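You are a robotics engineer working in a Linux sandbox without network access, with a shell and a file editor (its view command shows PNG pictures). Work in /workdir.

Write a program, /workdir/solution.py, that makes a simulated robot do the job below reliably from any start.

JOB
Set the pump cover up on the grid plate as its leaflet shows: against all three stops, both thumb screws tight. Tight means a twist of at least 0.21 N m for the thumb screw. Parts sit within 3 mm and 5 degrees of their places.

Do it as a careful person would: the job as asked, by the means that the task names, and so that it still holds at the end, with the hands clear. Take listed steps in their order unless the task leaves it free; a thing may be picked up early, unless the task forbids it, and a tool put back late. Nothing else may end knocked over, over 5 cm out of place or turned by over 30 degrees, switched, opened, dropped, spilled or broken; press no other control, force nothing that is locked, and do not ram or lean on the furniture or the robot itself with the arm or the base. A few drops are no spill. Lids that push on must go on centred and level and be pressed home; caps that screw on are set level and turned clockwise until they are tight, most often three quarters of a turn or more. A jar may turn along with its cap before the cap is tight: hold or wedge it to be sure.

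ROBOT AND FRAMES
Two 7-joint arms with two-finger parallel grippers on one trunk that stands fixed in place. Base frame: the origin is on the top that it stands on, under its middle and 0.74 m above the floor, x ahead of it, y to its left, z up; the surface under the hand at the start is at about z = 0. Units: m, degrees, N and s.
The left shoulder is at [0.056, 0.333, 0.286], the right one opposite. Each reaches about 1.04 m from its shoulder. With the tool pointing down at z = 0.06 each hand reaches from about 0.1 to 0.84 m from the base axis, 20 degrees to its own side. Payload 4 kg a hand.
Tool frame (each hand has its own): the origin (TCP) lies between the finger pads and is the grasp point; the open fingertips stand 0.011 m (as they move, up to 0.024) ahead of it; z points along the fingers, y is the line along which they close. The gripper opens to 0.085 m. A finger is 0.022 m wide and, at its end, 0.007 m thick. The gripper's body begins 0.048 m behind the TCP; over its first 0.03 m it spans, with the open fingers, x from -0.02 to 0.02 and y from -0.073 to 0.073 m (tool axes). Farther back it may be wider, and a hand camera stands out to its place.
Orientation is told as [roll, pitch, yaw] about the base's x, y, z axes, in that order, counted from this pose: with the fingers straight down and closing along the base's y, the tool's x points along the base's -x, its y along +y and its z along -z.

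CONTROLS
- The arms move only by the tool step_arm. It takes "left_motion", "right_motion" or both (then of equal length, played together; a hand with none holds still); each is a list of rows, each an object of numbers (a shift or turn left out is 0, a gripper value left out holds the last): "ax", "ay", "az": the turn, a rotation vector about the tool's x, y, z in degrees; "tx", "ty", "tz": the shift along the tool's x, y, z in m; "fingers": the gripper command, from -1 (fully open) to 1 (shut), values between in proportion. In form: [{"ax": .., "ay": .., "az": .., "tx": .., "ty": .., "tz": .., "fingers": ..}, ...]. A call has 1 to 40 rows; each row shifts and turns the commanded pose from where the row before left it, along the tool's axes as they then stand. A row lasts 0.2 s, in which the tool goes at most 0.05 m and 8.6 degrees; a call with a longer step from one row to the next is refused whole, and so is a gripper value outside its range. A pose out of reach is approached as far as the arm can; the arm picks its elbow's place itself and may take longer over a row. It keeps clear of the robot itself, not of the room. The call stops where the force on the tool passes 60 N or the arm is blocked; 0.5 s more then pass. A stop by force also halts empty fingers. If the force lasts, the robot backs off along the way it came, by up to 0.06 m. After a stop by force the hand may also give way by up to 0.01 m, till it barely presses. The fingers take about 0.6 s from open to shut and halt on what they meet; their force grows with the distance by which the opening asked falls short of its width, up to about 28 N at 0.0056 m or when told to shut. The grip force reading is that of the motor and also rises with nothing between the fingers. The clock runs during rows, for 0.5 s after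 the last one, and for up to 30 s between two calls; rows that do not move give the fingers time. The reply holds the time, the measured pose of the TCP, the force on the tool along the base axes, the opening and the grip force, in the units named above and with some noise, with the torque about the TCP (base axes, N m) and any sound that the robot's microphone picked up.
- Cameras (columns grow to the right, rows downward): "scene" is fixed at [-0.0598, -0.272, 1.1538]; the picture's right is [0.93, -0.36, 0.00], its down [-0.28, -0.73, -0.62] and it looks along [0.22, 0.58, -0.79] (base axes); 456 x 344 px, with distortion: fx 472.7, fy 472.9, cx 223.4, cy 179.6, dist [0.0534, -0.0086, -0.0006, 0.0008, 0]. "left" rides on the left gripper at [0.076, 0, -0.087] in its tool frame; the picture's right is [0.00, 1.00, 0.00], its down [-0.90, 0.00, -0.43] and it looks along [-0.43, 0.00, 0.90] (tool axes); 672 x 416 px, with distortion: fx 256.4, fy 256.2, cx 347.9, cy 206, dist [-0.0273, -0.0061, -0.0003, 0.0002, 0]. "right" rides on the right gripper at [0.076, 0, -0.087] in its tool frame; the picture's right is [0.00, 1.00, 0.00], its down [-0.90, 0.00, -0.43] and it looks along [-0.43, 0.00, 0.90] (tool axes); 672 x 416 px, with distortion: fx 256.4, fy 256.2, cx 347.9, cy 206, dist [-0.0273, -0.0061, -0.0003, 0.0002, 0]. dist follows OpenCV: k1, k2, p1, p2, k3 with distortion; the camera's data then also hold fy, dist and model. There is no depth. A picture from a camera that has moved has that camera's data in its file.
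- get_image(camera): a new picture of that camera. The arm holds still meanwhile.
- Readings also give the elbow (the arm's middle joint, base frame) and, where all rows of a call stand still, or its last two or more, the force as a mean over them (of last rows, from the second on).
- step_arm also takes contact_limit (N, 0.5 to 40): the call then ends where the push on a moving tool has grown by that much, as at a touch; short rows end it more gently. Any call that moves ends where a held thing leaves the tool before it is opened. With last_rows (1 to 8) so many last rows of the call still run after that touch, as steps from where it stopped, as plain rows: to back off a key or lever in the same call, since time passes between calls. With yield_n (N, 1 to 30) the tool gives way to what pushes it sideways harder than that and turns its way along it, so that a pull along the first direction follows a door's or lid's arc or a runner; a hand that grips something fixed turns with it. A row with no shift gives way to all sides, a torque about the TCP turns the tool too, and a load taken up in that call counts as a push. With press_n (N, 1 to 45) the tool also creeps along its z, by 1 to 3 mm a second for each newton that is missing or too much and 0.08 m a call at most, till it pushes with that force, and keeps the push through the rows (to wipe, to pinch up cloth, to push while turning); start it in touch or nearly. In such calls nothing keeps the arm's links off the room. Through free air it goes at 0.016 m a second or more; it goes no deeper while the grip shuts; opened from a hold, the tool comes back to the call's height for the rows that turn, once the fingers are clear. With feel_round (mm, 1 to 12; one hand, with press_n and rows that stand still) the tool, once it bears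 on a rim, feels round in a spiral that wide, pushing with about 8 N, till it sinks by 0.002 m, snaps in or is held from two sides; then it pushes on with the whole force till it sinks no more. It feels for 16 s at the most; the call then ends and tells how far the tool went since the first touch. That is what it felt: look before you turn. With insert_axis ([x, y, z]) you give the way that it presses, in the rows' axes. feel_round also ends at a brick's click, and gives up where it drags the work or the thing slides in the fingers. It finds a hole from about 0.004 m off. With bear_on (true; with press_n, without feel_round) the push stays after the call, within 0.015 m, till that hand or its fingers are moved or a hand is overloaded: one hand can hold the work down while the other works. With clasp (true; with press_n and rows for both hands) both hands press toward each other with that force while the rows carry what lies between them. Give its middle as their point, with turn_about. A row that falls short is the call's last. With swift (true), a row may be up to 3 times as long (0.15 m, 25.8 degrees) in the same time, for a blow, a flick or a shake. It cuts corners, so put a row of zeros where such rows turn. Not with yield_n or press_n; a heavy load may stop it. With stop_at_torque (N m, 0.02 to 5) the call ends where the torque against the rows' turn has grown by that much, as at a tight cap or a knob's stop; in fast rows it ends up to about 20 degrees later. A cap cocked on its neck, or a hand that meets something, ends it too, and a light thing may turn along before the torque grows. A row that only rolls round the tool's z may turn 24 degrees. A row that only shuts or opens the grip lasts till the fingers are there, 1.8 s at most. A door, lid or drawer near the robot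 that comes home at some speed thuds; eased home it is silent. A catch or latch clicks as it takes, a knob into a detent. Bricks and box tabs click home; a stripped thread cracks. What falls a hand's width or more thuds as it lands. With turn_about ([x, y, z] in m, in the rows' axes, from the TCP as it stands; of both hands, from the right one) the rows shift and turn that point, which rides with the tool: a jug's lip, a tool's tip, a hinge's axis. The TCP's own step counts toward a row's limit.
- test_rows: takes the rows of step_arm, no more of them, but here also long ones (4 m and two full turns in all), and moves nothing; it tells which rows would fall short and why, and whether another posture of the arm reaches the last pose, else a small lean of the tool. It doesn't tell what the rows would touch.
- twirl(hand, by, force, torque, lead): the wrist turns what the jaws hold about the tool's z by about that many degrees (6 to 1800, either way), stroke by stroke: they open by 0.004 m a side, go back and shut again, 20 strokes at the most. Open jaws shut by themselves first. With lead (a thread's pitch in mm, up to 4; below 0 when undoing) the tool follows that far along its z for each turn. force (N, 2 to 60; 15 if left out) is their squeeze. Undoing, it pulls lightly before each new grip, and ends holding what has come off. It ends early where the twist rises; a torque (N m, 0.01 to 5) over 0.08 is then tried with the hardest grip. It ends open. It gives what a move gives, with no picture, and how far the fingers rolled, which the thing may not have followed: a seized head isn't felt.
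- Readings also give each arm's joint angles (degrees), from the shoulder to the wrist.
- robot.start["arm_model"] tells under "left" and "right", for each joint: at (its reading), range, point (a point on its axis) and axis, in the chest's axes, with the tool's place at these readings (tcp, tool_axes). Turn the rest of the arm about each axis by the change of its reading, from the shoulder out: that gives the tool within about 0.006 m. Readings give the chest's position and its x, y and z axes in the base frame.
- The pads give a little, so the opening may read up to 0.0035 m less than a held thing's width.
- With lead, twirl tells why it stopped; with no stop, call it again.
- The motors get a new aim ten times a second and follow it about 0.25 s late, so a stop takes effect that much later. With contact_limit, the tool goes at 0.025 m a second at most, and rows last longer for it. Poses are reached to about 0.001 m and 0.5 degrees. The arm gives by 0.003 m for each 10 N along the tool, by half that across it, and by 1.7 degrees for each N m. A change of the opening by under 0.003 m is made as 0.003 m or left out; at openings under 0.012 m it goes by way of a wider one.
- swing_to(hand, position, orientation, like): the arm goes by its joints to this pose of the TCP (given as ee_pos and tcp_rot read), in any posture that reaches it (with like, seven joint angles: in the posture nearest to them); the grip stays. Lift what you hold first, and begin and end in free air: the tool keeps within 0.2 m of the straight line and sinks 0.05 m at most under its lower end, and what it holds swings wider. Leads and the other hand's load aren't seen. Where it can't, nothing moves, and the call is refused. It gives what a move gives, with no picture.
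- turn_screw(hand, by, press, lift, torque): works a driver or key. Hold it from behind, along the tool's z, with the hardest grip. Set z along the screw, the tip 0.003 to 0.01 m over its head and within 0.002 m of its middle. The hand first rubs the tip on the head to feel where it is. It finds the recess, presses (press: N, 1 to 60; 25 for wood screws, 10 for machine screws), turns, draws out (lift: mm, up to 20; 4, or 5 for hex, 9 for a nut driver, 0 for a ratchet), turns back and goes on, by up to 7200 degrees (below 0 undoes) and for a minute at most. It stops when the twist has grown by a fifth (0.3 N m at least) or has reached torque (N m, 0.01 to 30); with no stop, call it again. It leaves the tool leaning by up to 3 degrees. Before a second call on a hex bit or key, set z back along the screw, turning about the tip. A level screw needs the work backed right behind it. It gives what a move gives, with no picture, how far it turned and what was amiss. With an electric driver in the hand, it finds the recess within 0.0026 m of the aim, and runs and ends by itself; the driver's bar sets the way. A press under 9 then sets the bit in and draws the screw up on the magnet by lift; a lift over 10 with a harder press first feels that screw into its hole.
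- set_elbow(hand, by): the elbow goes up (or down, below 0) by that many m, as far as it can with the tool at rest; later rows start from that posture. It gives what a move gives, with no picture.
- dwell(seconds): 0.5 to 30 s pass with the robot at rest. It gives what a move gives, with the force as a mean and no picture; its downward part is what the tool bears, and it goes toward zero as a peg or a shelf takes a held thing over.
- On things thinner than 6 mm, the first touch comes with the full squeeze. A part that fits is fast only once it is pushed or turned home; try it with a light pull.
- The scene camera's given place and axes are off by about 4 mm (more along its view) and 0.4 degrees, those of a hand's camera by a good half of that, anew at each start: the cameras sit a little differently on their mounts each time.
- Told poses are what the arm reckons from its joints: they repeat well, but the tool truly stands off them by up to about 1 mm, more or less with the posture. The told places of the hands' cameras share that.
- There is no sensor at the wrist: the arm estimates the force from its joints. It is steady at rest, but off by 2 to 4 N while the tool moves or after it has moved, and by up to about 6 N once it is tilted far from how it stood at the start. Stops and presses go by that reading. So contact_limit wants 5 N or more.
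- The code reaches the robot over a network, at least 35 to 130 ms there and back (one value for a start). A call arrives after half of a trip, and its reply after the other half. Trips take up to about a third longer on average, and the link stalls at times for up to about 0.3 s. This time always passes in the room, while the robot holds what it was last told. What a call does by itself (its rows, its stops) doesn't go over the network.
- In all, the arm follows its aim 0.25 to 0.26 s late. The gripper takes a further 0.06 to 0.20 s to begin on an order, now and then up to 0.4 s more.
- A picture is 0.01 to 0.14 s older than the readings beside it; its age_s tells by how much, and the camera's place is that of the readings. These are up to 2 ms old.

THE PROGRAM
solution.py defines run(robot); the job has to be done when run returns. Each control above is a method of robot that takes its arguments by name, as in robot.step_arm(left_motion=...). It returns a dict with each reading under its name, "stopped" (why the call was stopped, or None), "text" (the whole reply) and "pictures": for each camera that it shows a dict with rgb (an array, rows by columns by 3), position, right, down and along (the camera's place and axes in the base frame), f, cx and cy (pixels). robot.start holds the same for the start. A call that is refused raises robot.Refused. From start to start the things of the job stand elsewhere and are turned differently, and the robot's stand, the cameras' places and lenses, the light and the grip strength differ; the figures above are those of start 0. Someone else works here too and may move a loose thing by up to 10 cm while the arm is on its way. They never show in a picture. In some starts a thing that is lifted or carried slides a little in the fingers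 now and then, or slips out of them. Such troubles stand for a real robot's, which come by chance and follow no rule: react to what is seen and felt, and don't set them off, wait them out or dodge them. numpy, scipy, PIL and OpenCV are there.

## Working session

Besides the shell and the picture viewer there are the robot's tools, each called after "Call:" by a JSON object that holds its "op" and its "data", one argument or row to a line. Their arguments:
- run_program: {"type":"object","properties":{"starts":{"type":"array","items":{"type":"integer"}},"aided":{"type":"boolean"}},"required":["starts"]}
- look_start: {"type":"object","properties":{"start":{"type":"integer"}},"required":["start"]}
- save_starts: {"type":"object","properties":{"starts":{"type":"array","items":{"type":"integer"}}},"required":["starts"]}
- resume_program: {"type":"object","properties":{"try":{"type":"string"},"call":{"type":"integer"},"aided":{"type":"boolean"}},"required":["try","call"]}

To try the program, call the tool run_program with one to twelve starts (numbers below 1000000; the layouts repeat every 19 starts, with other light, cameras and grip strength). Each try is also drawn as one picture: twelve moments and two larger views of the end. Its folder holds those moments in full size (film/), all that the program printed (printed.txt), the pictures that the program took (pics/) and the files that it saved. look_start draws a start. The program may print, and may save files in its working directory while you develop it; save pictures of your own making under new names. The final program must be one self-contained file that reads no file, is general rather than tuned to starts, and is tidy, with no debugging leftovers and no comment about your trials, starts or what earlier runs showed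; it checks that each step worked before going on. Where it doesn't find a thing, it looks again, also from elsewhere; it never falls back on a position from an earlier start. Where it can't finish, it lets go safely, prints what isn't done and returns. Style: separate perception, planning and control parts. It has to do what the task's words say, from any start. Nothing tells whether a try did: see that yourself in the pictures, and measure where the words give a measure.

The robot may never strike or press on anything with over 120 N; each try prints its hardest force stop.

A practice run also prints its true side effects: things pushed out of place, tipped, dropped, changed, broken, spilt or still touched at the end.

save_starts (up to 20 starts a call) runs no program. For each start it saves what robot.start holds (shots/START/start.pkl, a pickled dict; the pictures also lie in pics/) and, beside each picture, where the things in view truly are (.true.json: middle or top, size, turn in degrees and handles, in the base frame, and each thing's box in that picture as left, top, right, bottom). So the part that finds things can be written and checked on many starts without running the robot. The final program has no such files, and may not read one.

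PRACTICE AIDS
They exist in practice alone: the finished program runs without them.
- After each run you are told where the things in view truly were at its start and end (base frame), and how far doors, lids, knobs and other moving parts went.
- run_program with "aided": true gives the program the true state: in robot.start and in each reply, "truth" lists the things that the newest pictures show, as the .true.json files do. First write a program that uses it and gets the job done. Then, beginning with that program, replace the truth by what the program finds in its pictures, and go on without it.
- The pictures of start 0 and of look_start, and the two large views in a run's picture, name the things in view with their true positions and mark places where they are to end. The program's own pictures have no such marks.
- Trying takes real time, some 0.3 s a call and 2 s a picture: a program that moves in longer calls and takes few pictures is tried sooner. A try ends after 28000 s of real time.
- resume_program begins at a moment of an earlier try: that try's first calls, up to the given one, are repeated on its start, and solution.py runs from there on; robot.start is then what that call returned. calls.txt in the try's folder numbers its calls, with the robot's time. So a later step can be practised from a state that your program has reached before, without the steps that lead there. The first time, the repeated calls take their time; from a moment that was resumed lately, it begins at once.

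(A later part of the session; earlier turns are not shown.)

```bash
cd /workdir && cat src/22_parts.py src/26_bench.py
```

```text
# ======================================================================================
# Perception: fitting a part's shape to pictures
# ======================================================================================

@dataclass
class Outline:
    """Points on the edges that a part shows in a view, with the normals that lead off it."""
    points: np.ndarray
    pixels: np.ndarray
    normals: np.ndarray
    bare: np.ndarray
    shown: float


def trace(corners, pixels, spacing):
    """Evenly spaced points round a convex figure: their places, pixels and outward normals."""
    order = cv2.convexHull(pixels.astype(np.float32), returnPoints=False)[:, 0]
    corners, pixels = corners[order], pixels[order]
    steps = np.roll(pixels, -1, 0) - pixels
    lengths = np.maximum(np.linalg.norm(steps, axis=1), 1e-6)
    normals = steps[:, ::-1] * [1, -1] / lengths[:, None]
    ends = np.cumsum(lengths)
    at = np.arange(0, ends[-1], max(spacing, ends[-1] / 150))
    i = np.searchsorted(ends, at)
    share = (1 - (ends[i] - at) / lengths[i])[:, None]
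    points = corners[i] + share * (np.roll(corners, -1, 0) - corners)[i]
    return points, pixels[i] + share * steps[i], normals[i], (normals, (normals * pixels).sum(1))


def outline(kind, pose, view, with_bare=False, spacing=2.0):
    figures = [trace(pose(piece), view.pixels(pose(piece)), spacing)
               for piece in (kind.pieces if with_bare else kind.painted)]
    rows = []
    for i, (points, pixels, normals, _) in enumerate(figures):
        bare, keep = i >= len(kind.painted), np.ones(len(points), bool)
        for j, (*_, (sides, limits)) in enumerate(figures):
            if j != i and (bare or j < len(kind.painted)):
                keep &= (pixels @ sides.T - limits).max(1) > 1.0
        rows.append((points[keep], pixels[keep], normals[keep], np.full(keep.sum(), bare)))
    if unit(view.pose.p - pose.p) @ pose.axis > 0.45:
        for x, y, z, radius in kind.holes:
            rim = pose(lathe((z, radius), at=(x, y), sides=24))
            points, pixels, normals, _ = trace(rim, view.pixels(rim), spacing / 2)
            rows.append((points, pixels, -normals, np.zeros(len(points), bool)))
    points, pixels, normals, bare = (np.concatenate(column) for column in zip(*rows))
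    keep = sample(view.free, pixels) > 0
    return Outline(points[keep], pixels[keep], normals[keep], bare[keep], keep.mean() if len(keep) else 0.0)


def find_edges(view, paint, line, reach):
    """How far along each normal the part's edge is seen, in pixels, and how plainly."""
    ticks = np.arange(-reach - 2, reach + 2.1, 0.5)
    probes = line.pixels[:, None] + ticks[:, None] * line.normals[:, None]
    painted = sample(view.paints[paint], probes) / 255.0
    colours = sample(view.rgb, probes).astype(np.float32)
    falls = painted[:, 1:-7] - painted[:, 7:-1]
    changes = np.linalg.norm(colours[:, 2:-6] - colours[:, 6:-2], axis=-1)
    strength = np.where(line.bare[:, None], changes / (changes + 35), falls)
    best = (strength * (1 - 0.4 * (ticks[4:-4] / (reach + 0.5)) ** 2)).argmax(1)
    rows = np.arange(len(best))
    across = colours[rows[:, None], best[:, None] + np.arange(9)] ** 2.2
    span = across[:, :1] - across[:, -1:]
    inside = np.clip(((across - across[:, -1:]) * span).sum(-1) / ((span ** 2).sum(-1) + 1), 0, 1)
    offsets = ticks[best + 4] + np.where(line.bare, 0, np.clip(0.5 * inside.sum(1) - 2.25, -1, 1))
    return offsets, np.clip(strength[rows, best], 0, 1)


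LOOSE = np.array([0.01, 0.01, 0.01, 0.4, 0.4, 0.4])
ON_BENCH = np.array([0.01, 0.01, 0.0005, 1e-4, 1e-4, 0.2])
HELD_FAST = np.array([0.0008, 0.0003, 0.0005, 0.005, 0.01, 0.01])
HELD_LOOSELY = np.array([0.002, 0.0003, 0.005, 0.005, 0.1, 0.01])
SET_DOWN = np.array([0.002, 0.002, 0.001, 0.02, 0.02, 0.05])
COARSE, FINE = (9, 6, 4, 2.5), (3, 2, 1.5)


def fit(kind, pose, views, reaches, spread=LOOSE, frame=np.eye(3)):
    """The pose that lays the part's outline on the views. The spread tells how far it is
    expected to shift along and turn about the frame's axes."""
    turn = np.kron(np.eye(2), frame)
    prior = turn @ np.diag(1 / np.asarray(spread) ** 2) @ turn.T
    moved = np.zeros(6)
    for reach in reaches:
        pivot, rows = pose(kind.middle), []
        for view in views:
            line = outline(kind, pose, view, with_bare=reach < 2.5)
            if len(line.points) > 5:
                offsets, strength = find_edges(view, kind.paint, line, reach)
                local = view.pose.inverse()(line.points)
                slant = -(line.normals * local[:, :2]).sum(1) / local[:, 2]
                pull = np.column_stack([line.normals, slant]) @ view.pose.R.T * view.lens.focal[0] / local[:, 2:]
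                weight = ramp(strength, 0.25, 0.7) * np.where(line.bare, 0.5, 1) * 100 / (40 + len(offsets))
                rows.append((np.hstack([pull, np.cross(line.points - pivot, pull)]), offsets, weight))
        if not rows:
            break
        J, offsets, weight = (np.concatenate(column) for column in zip(*rows))
        step = np.zeros(6)
        for width in (reach, reach / 2, reach / 3):
            trust = weight / (1 + ((offsets - J @ step) / width) ** 2) ** 2
            step = np.linalg.solve((J.T * trust) @ J + prior, (J.T * trust) @ offsets - prior @ moved)
        moved += step
        turned = rotation(step[3:]) @ pose.R
        pose = Pose(pivot + step[:3] - turned @ kind.middle, turned)
    return pose


def support(kind, pose, view, reach=1.0, bare=False):
    """The share of the painted or bare outline that a view bears out, or None if little shows."""
    line = outline(kind, pose, view, with_bare=bare)
    if line.shown < 0.5 or (line.bare == bare).sum() < 4:
        return None
    offsets, strength = find_edges(view, kind.paint, line, reach)
    return float((ramp(strength, 0.2, 0.6) * (np.abs(offsets) < reach + 0.5))[line.bare == bare].mean())


def likeness(kind, pose, view):
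    """The area over which a view's paints suit the part, less that where they don't: in square
    metres, and as a share of the part's painted area."""
    height = pose.inverse()(view.pose.p)[2]
    shapes = [(piece, 1) for piece in kind.painted] + [(piece, 2) for piece in kind.bare]
    shapes.sort(key=lambda shape: -abs(shape[0][:, 2].mean() - height))
    shapes += [(lathe((z, r), at=(x, y), sides=12), 3) for x, y, z, r in kind.holes]
    figures = [view.pixels(pose(piece)) for piece, _ in shapes]
    spread = np.concatenate(figures)
    low, high = (np.clip(edge, 0, view.lens.shape[::-1]).astype(int) for edge in (spread.min(0), spread.max(0) + 2))
    if (high <= low).any():
        return 0.0, 0.0
    window = np.s_[low[1]:high[1], low[0]:high[0]]
    canvas = np.zeros_like(view.free[window])
    for figure, (_, value) in zip(figures, shapes):
        cv2.fillConvexPoly(canvas, cv2.convexHull(((figure - low) * 8).astype(np.int32)), value, shift=3)
    canvas *= view.free[window]
    paint, bench = view.paints[kind.paint][window] / 255, view.paints["bench"][window] / 255
    core = cv2.erode((canvas == 1).astype(np.uint8), np.ones((3, 3), np.uint8), borderValue=0) > 0
    area = ((2 * paint - 1)[core].sum() + (0.4 - 1.4 * paint - 0.8 * bench)[canvas == 2].sum()
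            + 2 * (1 - 2 * paint)[canvas == 3].sum())
    return area / view.scale(pose(kind.middle)) ** 2, min(area / (core.sum() + 5), 1.2)


def most_of(values):
    """The mean of the better two thirds, which allows for some views being blocked."""
    values = sorted(value for value in values if value is not None)
    return float(np.mean(values[len(values) // 3:])) if values else 0.0


def agreement(kind, pose, views, **options):
    return most_of(support(kind, pose, view, **options) for view in views)


def filling(kind, pose, views):
    return most_of(likeness(kind, pose, view)[1] for view in views)


def best_views(views, point, count):
    """Views that show a point from near by and from different sides."""
    around = point + 0.03 * np.concatenate([np.eye(3), -np.eye(3)[:2]])
    worth = {view: view.sees(around).mean() ** 3 * ramp(unit(view.pose.p - point)[2], 0.2, 0.5)
             / np.linalg.norm(view.pose.p - point) for view in views if view.sees(point)}
    chosen = []
    while worth and len(chosen) < count:
        chosen.append(max(worth, key=worth.get))
        del worth[chosen[-1]]
        for view in worth:
            worth[view] *= 0.4 + 0.6 * ramp(angle_between(view.pose.p - point, chosen[-1].pose.p - point), 0, 0.6)
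    return chosen


def centred(kind, point, R):
    return Pose(point - R @ kind.middle, R)


def tilt_of(pose):
    return float(np.degrees(angle_between(pose.axis, UP)))


def resting_tilts(kind):
    """The tilts at which a part rests on a level face, each with how far a fit may be off it."""
    if kind.flat:
        return [(0.0, 7)]
    return [(0.0, 6), (kind.lying, 4)] + [(180.0, 6)] * (kind is not POST)


def oddness(kind, pose):
    """How unlikely it is for a part to be at rest in this pose."""
    tilt, lowest = tilt_of(pose), pose(kind.corners)[:, 2].min()
    if tilt < 12 and not kind.flat:
        astray = max(-lowest, lowest - 0.024, 0)
    else:
        astray = min(abs(lowest - level) + 0.002 * (level > 0) for level in (0, PLATE_TOP, .02, .024, .036, .044))
    leaning = all(abs(tilt - resting) > 0.5 for resting, _ in resting_tilts(kind))
    return 0.12 * leaning + max(astray - 0.0015, 0) / 0.025


def merit(kind, pose, views):
    """How well a pose explains the views."""
    metal = agreement(kind, pose, views, bare=True) if kind.bare and 45 < tilt_of(pose) < 135 else 0.6
    return 0.6 * agreement(kind, pose, views) + 0.4 * filling(kind, pose, views) + (0.6 if kind is SCREW else 0.2) * (metal - 0.6) - oddness(kind, pose)


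def level_across(pose):
    return unit(np.cross(UP, pose.axis) + [1e-9, 0, 0])


def tilted(kind, pose, tilt):
    return centred(kind, pose(kind.middle), rotation(level_across(pose) * np.radians(tilt - tilt_of(pose))) @ pose.R)


def fit_resting(kind, pose, views, tilt, reaches):
    """The best pose at a given tilt."""
    across = level_across(pose)
    frame = np.column_stack([across, np.cross(UP, across), UP])
    turns = [1e-4, 0.3 if kind is TOWER and 45 < tilt < 135 else 1e-4, 0.4]
    return fit(kind, tilted(kind, pose, tilt), views, reaches, [.01, .01, .01, *turns], frame)


def refine(kind, pose, views, reaches=FINE):
    """The best pose near a rough one; it is level where the part seems to rest on something level."""
    if kind is TOWER:
        pose = max((fit(kind, Pose(pose.p, pose.R @ turn_about(2, spin)), views, reaches)
                    for spin in np.radians([0, 20, 40])), key=lambda spun: agreement(kind, spun, views))
    starts = [pose]
    if kind is SCREW and 45 < tilt_of(pose) < 135:
        starts += [tilted(kind, pose, tilt_of(pose) + change) for change in (-18, -9, 9, 18)]
    free = max((fit(kind, start, views, reaches) for start in starts), key=lambda p: merit(kind, p, views))
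    tilt, leeway = min(resting_tilts(kind), key=lambda pair: abs(pair[0] - tilt_of(free)))
    level = fit_resting(kind, free, views, tilt, FINE)
    if abs(tilt_of(free) - tilt) < leeway / 2:
        return level
    return max(level, free, key=lambda candidate: merit(kind, candidate, views))


def right_way_round(kind, pose, views):
    """Of a part whose paint looks alike from both ends, the pose that the rest of it bears out."""
    if kind not in (REST, STOP, POST, STRAP):
        return pose
    swapped = centred(kind, pose(kind.middle), pose.R @ turn_about(2 if kind.flat else 1, np.pi))
    return max(pose, refine(kind, swapped, views), key=lambda candidate: merit(kind, candidate, views))


# ======================================================================================
# Perception: finding the parts
# ======================================================================================

BENCH_LOW, BENCH_HIGH = np.array([-0.385, -0.40, -PLATE_TOP]), np.array([0.42, 0.235, 0.08])
SURE = 0.5


class Votes:
    """For the cells of a box over the bench, which share of the views show each paint there."""
    CELL = 0.004

    def __init__(self, views, plate, low=BENCH_LOW, high=BENCH_HIGH):
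        low, high = np.maximum(low, BENCH_LOW), np.minimum(high, BENCH_HIGH)
        ticks = [np.arange(a + self.CELL / 2, b, self.CELL) for a, b in zip(low, high)]
        self.cells = plate(np.stack(np.meshgrid(*ticks, indexing="ij"), -1))
        flat = self.cells.reshape(-1, 3)
        counts = np.zeros((len(PAINTS), len(flat)), np.uint8)
        for view in views:
            near = np.flatnonzero(((flat - view.pose.p) ** 2).sum(1) < 0.6 ** 2)
            counts[sample(view.labels, view.pixels(flat[near]), cv2.INTER_NEAREST), near] += 1
        self.counts = counts.reshape((-1,) + self.cells.shape[:3])
        self.seen = self.counts[1:].sum(0, dtype=np.uint8)

    def share(self, paint):
        count = self.counts[PAINTS.index(paint)].astype(np.float32)
        return (count >= 2) * count / (self.seen + np.float32(0.5))

    def blobs(self, kind):
        """Places where a part of this kind may be, the likeliest first. The cover shows by its bore."""
        solid = ramp(self.share("black" if kind is COVER else kind.paint), 0.3, 0.85)
        dense = ndimage.gaussian_filter(solid, 1.5, mode="constant")
        dense -= 1.5 * ndimage.uniform_filter(solid, (17, 17, 3))
        if kind is COVER:
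            dense *= ramp(ndimage.uniform_filter(self.share("grey")[..., :2].mean(-1), 17), 0.2, 0.5)[..., None]
        span = 9 if kind is STRAP else 5
        for _ in range(24 if kind is TOWER else 8):
            peak = np.unravel_index(dense.argmax(), dense.shape)
            if dense[peak] < 0.05:
                return
            around = tuple(slice(max(i - span, 0), i + span + 1) for i in peak)
            yield np.average(self.cells[around].reshape(-1, 3), 0, solid[around].ravel() ** 2 + 1e-9)
            apart = np.linalg.norm((self.cells[around[:2]] - self.cells[peak])[..., :2], axis=-1)
            dense[around[:2]] *= apart > span * self.CELL


def guesses(kind, point):
    """Rough poses for a part whose paint was seen round a point."""
    if kind is COVER:
        base = 0.0 if point[2] < 0.045 else point[2] - 0.03
        return [level_pose(*point[:2], base, yaw) for yaw in np.radians(range(0, 360, 12))]
    if kind is STRAP:
        return [centred(kind, point, turn_about(2, yaw)) for yaw in np.radians(range(0, 180, 15))]
    ends = 180 if kind in (REST, STOP, POST) else 360
    turns = [turn_about(2, yaw) @ turn_about(1, np.radians(kind.lying)) for yaw in np.radians(range(0, ends, 30))]
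    bulk = np.array([0, 0, 0.067]) if kind is TOWER else kind.middle
    return [Pose(point - R @ bulk, R) for R in [np.eye(3), *turns] + [turn_about(1, np.pi)] * (kind is not POST)]


def buried(kind, pose, blocks):
    """The share of a part that a pose would put inside the plate or a holder, other than in a hole."""
    if tilt_of(pose) < 15 and not kind.flat:
        return 0.0
    return sum(block.covers(pose(kind.some_skin(200)), -0.002).mean() for block in blocks)


def identify(kind, point, views, blocks, expected=()):
    """The best pose for a part of this kind near a point, and how well it explains the views."""
    def worth(pose):
        return merit(kind, pose, views) - 3 * buried(kind, pose, blocks)

    views = best_views(views, point, 4)
    if len(views) < 2:
        return None, 0.0
    rough = sorted((pose for pose in guesses(kind, point) if buried(kind, pose, blocks) < 0.15 or kind.flat),
                   key=lambda pose: -most_of(likeness(kind, pose, view)[0] for view in views))
    if filling(kind, rough[0], views) < 0.05:
        return None, 0.0
    rough = rough[:3] + [pose for pose in rough[3:] if abs(pose.axis[2]) > 0.99 and not kind.flat]
    poses = [fit_resting(kind, pose, views, tilt_of(pose), COARSE) for pose in rough]
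    poses = sorted((pose for pose in poses if agreement(kind, pose, views) > 0.35), key=worth)[-2:]
    poses = [right_way_round(kind, refine(kind, pose, views, COARSE[2:] + FINE[1:]), views)
             for pose in [*poses, *expected]]
    return max(((pose, worth(pose)) for pose in poses), key=lambda pair: pair[1], default=(None, 0.0))


def find_parts(kind, votes, views, blocks, known):
    """The parts of a kind that the views show, apart from known ones, each with its merit."""
    taken, found = [part for part in known if part.kind is kind], []
    for point in votes.blobs(kind):
        if not any(part.covers(point, 0.003) for part in taken):
            pose, sureness = identify(kind, point, views, blocks)
            if sureness > SURE and not any(part.covers(pose(kind.middle), 0.002) for part in taken):
                taken.append(Part(kind, pose))
                found.append((sureness, taken[-1]))
    return found


def between_pads(kind, held):
    """A part's pose in the tool frame once the pads have centred it and laid it along themselves."""
    along = held.R[:, 0] if kind is STRAP else held.axis
    R = rotation(np.cross(along, unit(along * [1, 0, 1]))) @ held.R
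    nearest = held.p - along * (held.p @ along) if kind is not COVER else held.p
    return Pose(nearest * [1, 0, 1] + R @ held.R.T @ (held.p - nearest), R)


def in_hand(kind, held, view):
    """A held part's pose in the tool frame, or None if the view does not show it there. It is
    taken to have slid or swung between the pads only where that explains the view far better."""
    def worth(pose):
        return (support(kind, pose, view) or 0.0) + 0.5 * likeness(kind, pose, view)[1]

    view = view if kind is TOWER else view.with_free(np.ones_like(view.free))
    best = fit(kind, view.tool * held, [view], COARSE[2:] + FINE, HELD_FAST, view.tool.R)
    if worth(best) < 1.25:
        swung = [view.tool * Pose(np.zeros(3), turn_about(1, angle)) * held for angle in np.radians([0, -20, 20, -40, 40])]
        slid = max((fit(kind, pose, [view], (16, 11) + COARSE + FINE, HELD_LOOSELY, view.tool.R) for pose in swung), key=worth)
        if worth(slid) > worth(best) + 0.15:
            best = slid
    return view.tool.inverse() * best if worth(best) > 0.3 else None


def just_placed(kind, pose, view):
    """The pose of a part that was set down about here, or None if the view does not show it."""
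    spins = np.radians([0, -20, 20] if kind is TOWER else [0])
    fits = [fit(kind, Pose(pose.p, pose.R @ turn_about(2, spin)), [view], COARSE[1:] + FINE + FINE[1:], SET_DOWN)
            for spin in spins]
    pose = max(fits, key=lambda fitted: support(kind, fitted, view) or 0.0)
    return pose if likeness(kind, pose, view)[1] + (support(kind, pose, view) or 0.5) > 0.6 else None



# ======================================================================================
# Perception: what is known of the bench
# ======================================================================================

TAPE = 0.32


def misfit(kind, pose, wanted):
    """How far a pose is from a wanted one: the shift of its middle, and its turn in degrees."""
    turn = angle_between(pose.axis, wanted.axis)
    if kind.facets:
        turn = max(turn, abs(wrap((wanted.inverse() * pose).yaw, 2 * np.pi / kind.facets)))
    return pose(kind.middle) - wanted(kind.middle), np.degrees(turn)


def bearing_on_stops(cover):
    """How far a cover, given in the plate's frame, presses each stop back. The stops have play in
    their holes: a little is needed to be sure of touching them, and much would make them lean."""
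    return np.array([(cover(point) - point) @ way - gap for point, way, gap in STOP_CONTACTS])


def against_stops(cover):
    bearing = bearing_on_stops(cover)
    return bearing.min() > 0.00015 and bearing.max() < 0.0015


class Bench:
    """The plate, and everything that has been seen on it and round it."""

    def __init__(self, plate):
        self.plate = plate
        self.parts, self.holders = [], []
        self.clutter = Clutter(plate)

    @property
    def blocks(self):
        return [Part(PLATE, self.plate), *self.holders]

    def part_in(self, seat):
        """The part that sits in this seat, or None."""
        for part in self.parts:
            if part.kind is seat.kind:
                shift, turn = misfit(part.kind, part.pose, self.plate * seat.pose)
                low = -SCREW_TRAVEL - 0.003 if part.kind is SCREW else -0.003
                if np.linalg.norm(shift[:2]) < 0.003 and low < shift[2] < 0.003 and turn < 4.5:
                    return part
        return None

    def loose(self):
        seated = [self.part_in(seat) for seat in LEAFLET]
        return [part for part in self.parts if part not in seated]

    def missing(self):
        """How many of each kind have not been found."""
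        short = {kind: count - sum(part.kind is kind for part in self.parts) for kind, count in COUNTS.items()}
        return {kind: count for kind, count in short.items() if count > 0}

    def search(self, views, votes):
        """Adds the likeliest of the missing parts. The things beyond the tape belong to another job."""
        def doubt(pair):
            return 0.2 * (self.plate.inverse()(pair[1].middle)[0] > TAPE) - pair[0]

        for kind, count in self.missing().items():
            found = sorted(find_parts(kind, votes, views, self.blocks, self.parts), key=doubt)
            self.parts += [part for _, part in found[:count]]

    def search_near(self, views, point, reach=0.12):
        centre = self.plate.inverse()(point) * [1, 1, 0]
        self.search(views, Votes(views, self.plate, centre - reach, centre + reach))

    def take_stock(self, views):
        """Starts afresh from views of the whole bench, keeping only the parts that are in their seats."""
        loose = self.loose()
        self.parts = [part for part in self.parts if part not in loose]
        votes = Votes(views, self.plate)
        self.holders = find_holders(votes, views, self.plate)
        self.search(views, votes)
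        self.clutter = Clutter(self.plate)
        for view in views:
            self.clutter.add(view, self.parts + self.holders)

    def shows(self, view, part):
        """Whether a view has a plain sight of where a part is thought to be."""
        points = part.pose(part.kind.some_skin(24))
        if view.sees(points).mean() < 0.9 or view.scale(part.middle) < 750:
            return False
        lines = unit(view.pose.p - points) * np.arange(0.012, 0.15, 0.006)[:, None, None] + points
        others = [other for other in self.parts + self.holders
                  if other is not part and np.linalg.norm(other.middle - part.middle) < 0.2]
        hidden = np.any([other.covers(lines, 0.001).any(0) for other in others], 0)
        return np.mean(hidden) < 0.3 and unit(view.pose.p - part.middle)[2] > 0.6

    def review(self, views):
        """Forgets the loose parts that the views show to have gone, and returns them."""
        gone = []
        for part in self.loose():
            shares = [likeness(part.kind, part.pose, view)[1] for view in views if self.shows(view, part)]
            if shares and max(shares) < -0.4:
                gone.append(part)
        self.forget(*gone)
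        return gone

    def forget(self, *parts):
        self.parts = [part for part in self.parts if part not in parts]

    def obstacles(self, without):
        """Points on everything but these parts."""
        things = [thing for thing in self.parts + self.blocks if thing not in without]
        strange = self.clutter.tops()[:, None] + flat_grid(*[np.array([-MM, 0, MM])] * 2, 0.0).reshape(-1, 3)
        return np.concatenate([thing.pose(thing.kind.skin) for thing in things] + [strange.reshape(-1, 3)])
```

```bash
cd /workdir && cat src/30_arm.py src/32_room.py src/34_views.py
```

```text
# ======================================================================================
# Planning: the robot's body
# ======================================================================================

class Chain:
    """Kinematics of one arm. Every method takes arrays of postures, in radians."""
    AXIS_OF_JOINT = (2, 1, 2, 1, 2, 1, 2)

    def __init__(self, model, chest):
        self.limits = np.radians(model["range"])
        carry, points, self.signs = ORIGIN, [], np.ones(7)
        for i, index in enumerate(self.AXIS_OF_JOINT):
            point, axis = chest + model["point"][i], unit(model["axis"][i])
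            points.append(carry(point))
            self.signs[i] = np.sign((carry.R @ axis)[index])
            back = rotation(-axis * np.radians(model["at"][i]))
            carry = carry * Pose(point - back @ point, back)
        points.append(carry(chest + model["tcp"]))
        self.base, self.shoulder = points[0], points[1]
        self.links = np.diff(points, axis=0)
        self.tool_axes = np.round(carry.R @ np.transpose(model["tool_axes"]))
        self.upper, self.fore, self.hand = np.diff(np.array(points)[1::2, 2])

    def forward(self, q):
        """The joints' points and the TCP, the joints' axes and the tool's orientation."""
        R = np.broadcast_to(np.eye(3), q.shape[:-1] + (3, 3))
        points, axes = [np.broadcast_to(self.base, q.shape[:-1] + (3,))], []
        for i, index in enumerate(self.AXIS_OF_JOINT):
            axes.append(R[..., index] * self.signs[i])
            R = R @ turn_about(index, q[..., i] * self.signs[i])
            points.append(points[-1] + R @ self.links[i])
        return np.stack(points, -2), np.stack(axes, -2), R @ self.tool_axes

    def tool(self, q):
        points, _, R = self.forward(q)
        return Pose(points[-1], R)

    def solve(self, q, p, R, rounds=4):
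        """The postures nearest to q that reach these poses, and whether they do."""
        for step in range(rounds + 1):
            points, axes, now = self.forward(q)
            turn = 0.5 * np.cross(now, R, axis=-2).sum(-1)
            error = np.concatenate([p - points[:, -1], 0.3 * turn], -1)
            if step == rounds:
                return q, np.linalg.norm(error, axis=-1) < 5e-4
            J = np.concatenate([np.cross(axes, points[:, -1:] - points[:, :-1]), 0.3 * axes], -1)
            gain = np.linalg.solve(J.transpose(0, 2, 1) @ J + 2e-5 * np.eye(6), error[..., None])
            q = q + np.clip((J @ gain)[..., 0], -0.4, 0.4)

    def slack(self, q):
        """How far the joint that is nearest to an end of its range is from it."""
        return np.minimum(q - self.limits[:, 0], self.limits[:, 1] - q).min(-1)

    def postures(self, p, R, swivels=np.radians(np.arange(-104, 105, 16))):
        """Postures for several tool poses, each with the index of the pose it reaches."""
        reach = p - self.hand * R[..., 2] - self.shoulder
        span = np.linalg.norm(reach, axis=-1)
        index = np.flatnonzero((span < self.upper + self.fore - 0.004) & (span > 0.235))
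        index, swivel, arm_flip, wrist_flip = (
            a.ravel() for a in np.meshgrid(index, swivels, [1, -1], [1, -1], indexing="ij"))
        reach, span = reach[index], span[index, None]
        along = reach / span
        above = unit(UP - along * along[:, 2:])
        out = np.cos(swivel)[:, None] * above + np.sin(swivel)[:, None] * np.cross(along, above)
        foot = (self.upper ** 2 - self.fore ** 2 + span ** 2) / (2 * span)
        elbow = along * foot + out * np.sqrt(np.maximum(self.upper ** 2 - foot ** 2, 0))
        q = np.zeros((len(index), 7))

        def aim(direction, flip):
            return (np.arctan2(flip * direction[:, 1], flip * direction[:, 0]),
                    flip * np.arccos(np.clip(direction[:, 2], -1, 1)))

        q[:, 0], q[:, 1] = aim(elbow / self.upper, arm_flip)
        frame = turn_about(2, q[:, 0]) @ turn_about(1, q[:, 1])
        q[:, 2], q[:, 3] = aim(np.einsum("nji,nj->ni", frame, unit(reach - elbow)), 1)
        frame = frame @ turn_about(2, q[:, 2]) @ turn_about(1, q[:, 3])
        left = frame.transpose(0, 2, 1) @ R[index] @ self.tool_axes.T
        q[:, 4], q[:, 5] = aim(left[..., 2], wrist_flip)
        q[:, 6] = np.arctan2(wrist_flip * left[:, 2, 1], -wrist_flip * left[:, 2, 0])
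        q *= self.signs
        keep = self.slack(q) > 0
        index = index[keep]
        q, reached = self.solve(q[keep], p[index], R[index])
        keep = reached & (self.slack(q) > MIN_SLACK)
        return q[keep], index[keep]


MIN_SLACK = np.radians(4.0)
FULL_OPENING = 0.085
CAMERA_IN_TOOL = Pose(np.array([0.076, 0.0, -0.087]), rotation([0, -0.445, 0]) @ turn_about(2, np.pi / 2))

# Balls that cover the robot: (x, y, z, radius), or for an arm (joint, share of the way to
# the next joint, radius).
ARM_BALLS = np.array(
    [(1, s, r) for s, r in ((0, .068), (.33, .058), (.66, .05))]
    + [(2, s, r) for s, r in ((0, .05), (.33, .052), (.66, .06))]
    + [(3, s, r) for s, r in ((0, .068), (.33, .058), (.66, .048))]
    + [(4, s, r) for s, r in ((0, .042), (.5, .048))]
    + [(5, s, r) for s, r in ((0, .052), (.3, .046), (.6, .042))])
HAND_BALLS = np.array(
    [(0, 0, -.16, .042), (0, 0, -.12, .042), (.05, .022, -.152, .032), (.05, -.022, -.152, .032),
     (.082, 0, -.098, .022), (-.042, 0, -.1, .024), (0, 0, -.075, .028), (0, .045, -.08, .032), (0, -.045, -.08, .032)])
MAST_BALLS = np.array(
    [(0, 0, z, .046) for z in (.015, .055)]
    + [(x, 0, .092, .028) for x in np.arange(-.09, .07, .025)]
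    + [(-.163 * s, 0, .1 + .62 * s, .026) for s in np.linspace(0, 1, 22)]
    + [(-.15, 0, .8, .05), (-.13, 0, .86, .07)])


def fingertip(opening):
    """How far the fingertips stand ahead of the TCP."""
    return min(0.024, np.sqrt(0.0571 ** 2 - (opening / 2 - 0.0049) ** 2) - 0.032)


def hand_boxes(opening):
    """The gripper as boxes (low corner, high corner) in the tool frame, fingertips first."""
    half, tip = opening / 2, fingertip(opening)
    knuckle = 0.062 + 0.011 * opening / FULL_OPENING
    pairs = [((-.011, half, tip - .016), (.011, half + .0085, tip)),
             ((-.011, half, tip - .037), (.011, half + .0125, tip - .016)),
             ((-.0195, half, tip - .062), (.0195, half + .032, tip - .038))]
    boxes = []
    for low, high in pairs:
        boxes += [(low, high), ((low[0], -high[1], low[2]), (high[0], -low[1], high[2]))]
    boxes += [((-.02, -knuckle, -.1), (.02, knuckle, -.048)),
              ((-.037, -.037, -.18), (.037, .037, -.097)),
              ((-.056, -.02, -.119), (-.03, .02, -.082)),
              ((.035, -.045, -.17), (.077, .045, -.135)),
              ((.066, -.015, -.114), (.1, .015, -.081))]
    return np.array(boxes)


@lru_cache(maxsize=None)
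def hand_skin(opening, coarseness=1):
    """Points on the gripper, and how far each has to stay above whatever lies below it."""
    points, gaps = [], []
    for i, box in enumerate(hand_boxes(opening)):
        finger = i < 4
        points.append(box_skin(*box, coarseness * (0.0056 if finger else 0.011)))
        gaps.append(np.full(len(points[-1]), 0.0008 if finger else 0.004))
    return np.concatenate(points), np.concatenate(gaps)


def carry_all(p, R, points):
    """The same points as each of several poses carries them."""
    return p[:, None] + points @ R.transpose(0, 2, 1)


def ball_gaps(centres, radii, balls):
    """The least gap between each of several sets of balls and one fixed set."""
    squares = ((centres ** 2).sum(-1)[..., None] - 2 * centres @ balls[:, :3].T
               + (balls[:, :3] ** 2).sum(-1))
    return (np.sqrt(np.maximum(squares, 0)) - radii[:, None] - balls[:, 3]).min((-1, -2))


def finger_balls(opening):
    tip = fingertip(opening)
    return np.array([(0, side * (opening / 2 + y), tip - back, r) for side in (1, -1)
                     for y, back, r in ((.004, .006, .013), (.006, .026, .014), (.013, .054, .025))])


def body_balls(chain, q, fingers):
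    """Centres and radii of the balls that cover an arm and its hand, given those of fingers and load."""
    points, _, R = chain.forward(q)
    joint, share = ARM_BALLS[:, 0].astype(int), ARM_BALLS[:, 1:2]
    arm = points[:, joint] * (1 - share) + points[:, joint + 1] * share
    hand = np.concatenate([HAND_BALLS, fingers])
    return (np.concatenate([arm, carry_all(points[:, -1], R, hand[:, :3])], 1),
            np.concatenate([ARM_BALLS[:, 2], hand[:, 3]]))


def column_balls(chain):
    return np.array([(*chain.base[:2], z, 0.052) for z in np.arange(0.02, 0.25, 0.032)])


# ======================================================================================
# Planning: free space and paths
# ======================================================================================

TRAVEL_FLOOR = 0.11
LEAFLET_FOOT, LEAFLET_LEFT, LEAFLET_TOP, LEAFLET_LEAN = 0.222, -0.215, 0.27, np.radians(33.0)
LEFT_WALL, BACK_WALL = -0.385, 0.41


def wall_gaps(plate, points):
    """How far points are from the walls and from the row of leaflets behind the plate."""
    u, v, _ = np.moveaxis((points - plate.p) @ plate.R, -1, 0)
    z = points[..., 2]
    face = (LEAFLET_FOOT - v) * np.cos(LEAFLET_LEAN) + z * np.sin(LEAFLET_LEAN)
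    beside = np.hypot(np.maximum(LEAFLET_LEFT - u, 0), np.maximum(face, 0))
    leaflet = np.maximum(np.where(beside > 0, beside, face), z - LEAFLET_TOP)
    return np.minimum(leaflet, np.minimum(u - LEFT_WALL, BACK_WALL - v))


class FreeSpace:
    """Where one arm, with its load, is clear of the room and of the rest of the robot."""

    def __init__(self, chain, plate, other_chain, other_posture, fingers):
        self.chain, self.plate, self.fingers = chain, plate, fingers
        centres, radii = body_balls(other_chain, other_posture[None], finger_balls(FULL_OPENING))
        self.fixed = np.concatenate(
            [MAST_BALLS, column_balls(other_chain), np.column_stack([centres[0], radii])])
        self.column = column_balls(chain)

    def gaps(self, q, floor=0.0):
        """The least gap in each posture, with the hand kept above the floor height."""
        centres, radii = body_balls(self.chain, q, self.fingers)
        arm = len(ARM_BALLS)
        undersides = centres[..., 2] - radii
        folded = (np.linalg.norm(centres[:, arm - 2:, None] - centres[:, None, :6], axis=-1)
                  - radii[arm - 2:, None] - radii[:6])
        gaps = [ball_gaps(centres[:, 1:], radii[1:], self.fixed),
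                ball_gaps(centres[:, 6:], radii[6:], self.column),
                folded.min((1, 2)), undersides[:, :arm - 1].min(1) - 0.06]
        if floor:
            gaps.append(undersides[:, arm - 1:].min(1) - floor + 0.02)
        if self.plate is not None:
            gaps.append((wall_gaps(self.plate, centres[:, 1:]) - radii[1:]).min(1))
        return np.min(gaps, 0)

    def floor_lift(self, q):
        """How far the hand has to rise from each posture to be at travelling height."""
        centres, radii = body_balls(self.chain, q, self.fingers)
        return TRAVEL_FLOOR + 0.003 - (centres[..., 2] - radii)[:, len(ARM_BALLS) - 1:].min(1)

    def passable(self, starts, ends, least):
        """Whether straight moves of the joints from the starts to the ends stay clear."""
        starts, ends = np.broadcast_arrays(np.atleast_2d(starts), np.atleast_2d(ends))
        count = 2 + int(np.abs(ends - starts).max() / 0.06)
        alive = np.arange(len(starts))
        shares = np.linspace(0, 1, count + 1)[1:]
        for batch in (shares[i::4] for i in (2, 0, 1, 3)):
            if len(alive) and len(batch):
                q = starts[alive, None] + batch[:, None] * (ends - starts)[alive, None]
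                gaps = self.gaps(q.reshape(-1, 7), TRAVEL_FLOOR).reshape(len(alive), -1)
                alive = alive[gaps.min(1) > least]
        return np.isin(np.arange(len(starts)), alive)

    def path(self, start, goal):
        """Postures that lead from start to goal by clear straight moves, or None."""
        least = min(0.015, self.gaps(np.array([start, goal]), TRAVEL_FLOOR).min() - 0.004)
        if self.passable(start, goal, least)[0]:
            return [goal]
        chance = np.random.default_rng(0)
        low, high = (self.chain.limits + [0.1, -0.1]).T
        heads, tails = [], []
        for spread in (0.15, 0.3, 0.5, 0.8, 1.2):
            vias = start + chance.uniform(0, 1, (120, 1)) * (goal - start)
            vias = np.clip(vias + chance.normal(0, spread, vias.shape), low, high)
            vias = vias[self.gaps(vias, TRAVEL_FLOOR) > 0.02]
            if not len(vias):
                continue
            from_start, to_goal = self.passable(start, vias, least), self.passable(goal, vias, least)
            routes = [[via, goal] for via in vias[from_start & to_goal]]
            heads += list(vias[from_start])
            tails += list(vias[to_goal])
            if not routes and heads and tails:
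                pairs = sorted(itertools.product(heads, tails),
                               key=lambda pair: travel(start, *pair, goal))[:100]
                clear = self.passable(*np.transpose(pairs, (1, 0, 2)), least)
                routes = [[*pair, goal] for pair, ok in zip(pairs, clear) if ok]
            if routes:
                return min(routes, key=lambda route: travel(start, *route))
        return None


def travel(*postures):
    """The cost of going through these postures: mostly the turn of the busiest joint."""
    steps = [np.abs(b - a) for a, b in zip(postures, postures[1:])]
    return sum(step.max(-1) + 0.15 * step.sum(-1) for step in steps)


def swings(chain, start, end):
    """A straight move of the joints, cut into pieces in which the tool strays little."""
    shares = np.linspace(0, 1, 15)[:, None]
    track = chain.forward(start + shares * (end - start))[0][:, -1]
    stray = np.linalg.norm(track - (track[0] + shares * (track[-1] - track[0])), axis=1).max()
    if stray < 0.16 and track[:, 2].min() > min(track[0, 2], track[-1, 2]) - 0.035:
        return [end]
    middle = (start + end) / 2
    return swings(chain, start, middle) + swings(chain, middle, end)


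# ======================================================================================
# Planning: where to look from, and where to wait
# ======================================================================================

FEW_SWIVELS = np.radians([-75, -50, -25, 0, 25, 50, 75])


def strain(chain, q):
    """A cost for postures near the end of a joint's range."""
    return 4.0 * np.maximum(0.35 - chain.slack(q), 0)


def nearest_postures(space, now, p, R, swivels=FEW_SWIVELS):
    """For each tool pose that the arm can hold at travelling height, its cheapest posture."""
    q, index = space.chain.postures(p, R, swivels)
    cost = travel(now, q) + strain(space.chain, q)
    clear = np.flatnonzero(space.gaps(q, TRAVEL_FLOOR) > 0.018) if len(q) else index
    order = clear[np.argsort(cost[clear])]
    best = order[np.sort(np.unique(index[order], return_index=True)[1])]
    return q[best], index[best], cost[best]


def parking_postures(space, now):
    """Postures with the hand high over the arm's own side, the cheapest first."""
    y = space.chain.base[1]
    poses = [((x, y * side, z), turn_about(1, -pitch) @ TOOL_DOWN @ turn_about(2, roll))
             for x, side, z in ((.36, 1, .62), (.42, 1, .72), (.36, 1.2, .62))
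             for pitch in np.radians([40, 65, 90]) for roll in np.radians(range(0, 360, 30))]
    p, R = (np.array(column) for column in zip(*poses))
    return nearest_postures(space, now, p, R, np.radians([-30, -15, 0, 15, 30]))[0]


def aimed_tools(targets, distances, tilts, chance):
    """Tool poses whose camera has each target clear of the fingers, from a random side."""
    count = len(targets)
    frames = (turn_about(2, chance.uniform(-np.pi, np.pi, count)) @ turn_about(0, np.pi - tilts)
              @ turn_about(2, chance.uniform(-np.pi, np.pi, count)))
    places = targets - frames[..., 2] * distances[:, None]
    R = frames @ turn_about(0, -0.25) @ CAMERA_IN_TOOL.R.T
    return places - R @ CAMERA_IN_TOOL.p, R


def sight_of(space, camera, q, points, opening=FULL_OPENING):
    """For each posture, which points its camera sees past the robot, and where it stands."""
    joints, _, R = space.chain.forward(q)
    places, frames = joints[:, -1] + R @ CAMERA_IN_TOOL.p, R @ CAMERA_IN_TOOL.R
    lines = points - places[:, None]
    pixels = camera.lens.pixels(lines @ frames)
    size = np.array(camera.lens.shape[::-1])
    seen = (sample(camera.beside_hand(opening), pixels) > 0) & ((pixels > 20) & (pixels < size - 20)).all(-1)
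    lengths = np.linalg.norm(lines, axis=-1)
    blockers = np.concatenate([space.fixed, space.column])
    blockers = blockers[blockers[:, 2] < 0.5]
    for i in range(len(q)):
        offsets = blockers[:, :3] - places[i]
        along = np.clip(lines[i] @ offsets.T / lengths[i, :, None], 0, lengths[i, :, None])
        seen[i] &= ((offsets ** 2).sum(1) - along ** 2 > blockers[:, 3] ** 2).all(1)
    return seen, places


def coverage(points, places, seen, earlier):
    """How much views from these places add to what earlier (place, seen) views gave each point."""
    lines = places[:, None] - points
    distance = np.linalg.norm(lines, axis=-1)
    worth = seen * np.clip((0.56 - distance) / 0.2, 0, 1) * np.clip((lines[..., 2] / distance - 0.5) / 0.2, 0, 1)
    for place, gained in earlier:
        apart = np.arccos(np.clip((unit(lines) * unit(place - points)).sum(-1), -1, 1))
        worth *= 1 - np.minimum(gained * 2, 1) * np.clip(1 - apart / 0.45, 0, 1)
    return worth


def survey_postures(space, camera, now, points, wanted, earlier, chance, most=10):
    """Postures from which the points are seen as often as wanted, from different sides."""
    count = 700
    targets = points[chance.integers(len(points), size=count)]
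    tools = aimed_tools(targets, chance.uniform(0.24, 0.42, count), chance.uniform(0, 0.65, count), chance)
    q, _ = space.chain.postures(*tools, FEW_SWIVELS)
    q = q[(space.gaps(q, TRAVEL_FLOOR + 0.03) > 0.02) & (space.chain.slack(q) > 0.1)]
    q = q[np.argsort(travel(now, q) + chance.uniform(0, 3, len(q)))[:900]]
    seen, places = sight_of(space, camera, q, points)
    worth = coverage(points, places, seen, earlier)
    missing = np.maximum(wanted - sum(gained for _, gained in earlier), 0) * np.ones(len(points))
    chosen = []
    while len(chosen) < most and len(q):
        gain = (np.minimum(worth, missing) * missing / wanted).sum(1)
        best = np.argmax(gain / (1.5 + travel(now, q)))
        if gain[best] < 0.012 * len(points):
            break
        now, gained = q[best], worth[best].copy()
        chosen.append(now)
        earlier.append((places[best], gained))
        missing = np.maximum(missing - gained, 0)
        worth = coverage(points, places, seen, earlier)
    return chosen



def plate_postures(space, now, plate, chance):
    """Postures that show the plate from near by, with the hand turned four different ways."""
    count = 600
    p, R = aimed_tools(np.tile(plate.p, (count, 1)), chance.uniform(.18, .25, count),
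                       chance.uniform(0, .65, count), chance)
    q, _ = space.chain.postures(p, R, FEW_SWIVELS)
    q = q[(space.gaps(q, TRAVEL_FLOOR) > 0.018) & (space.chain.slack(q) > 0.1)]
    chosen = []
    while len(q) and len(chosen) < 4:
        now = q[travel(now, q).argmin()]
        chosen.append(now)
        q = q[space.chain.forward(q)[2][..., 1] @ space.chain.tool(now).R[:, 1] < 0.35]
    return chosen


def close_postures(space, camera, now, then, point, earlier, things, chance):
    """Postures on the way from now to then that show a point from near by, past these things and
    from another side than the earlier places do; the best first."""
    count = 2000
    p, R = aimed_tools(np.tile(point, (count, 1)), chance.uniform(.17, .27, count), chance.uniform(0, .85, count), chance)
    lines = unit(p + R @ CAMERA_IN_TOOL.p - point)
    fresh = np.all([lines @ unit(place - point) < np.cos(0.5) for place in earlier] + [np.ones(count, bool)], 0)
    order = np.flatnonzero(fresh)[np.argsort(-(R[fresh] * space.chain.tool(then).R).sum((1, 2)))]
    order = np.concatenate([order[:100], order[100::8]])
    q, _, cost = nearest_postures(space, then, p[order], R[order])
    if not len(q):
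        return q
    seen, places = sight_of(space, camera, q, point + 0.03 * np.concatenate([np.eye(3), -np.eye(3)[:2]]))
    sight = point + unit(places - point) * np.arange(0.012, 0.13, 0.006)[:, None, None]
    for thing in things:
        if 0.008 < np.linalg.norm(thing.middle - point) < 0.2:
            cost += 2 * thing.covers(sight, 0.006).any(0)
    cost += 0.5 * travel(now, q) + 6 * np.linalg.norm(places - point, axis=1) + 6 * (1 - seen.mean(1))
    return q[np.argsort(cost)]
```

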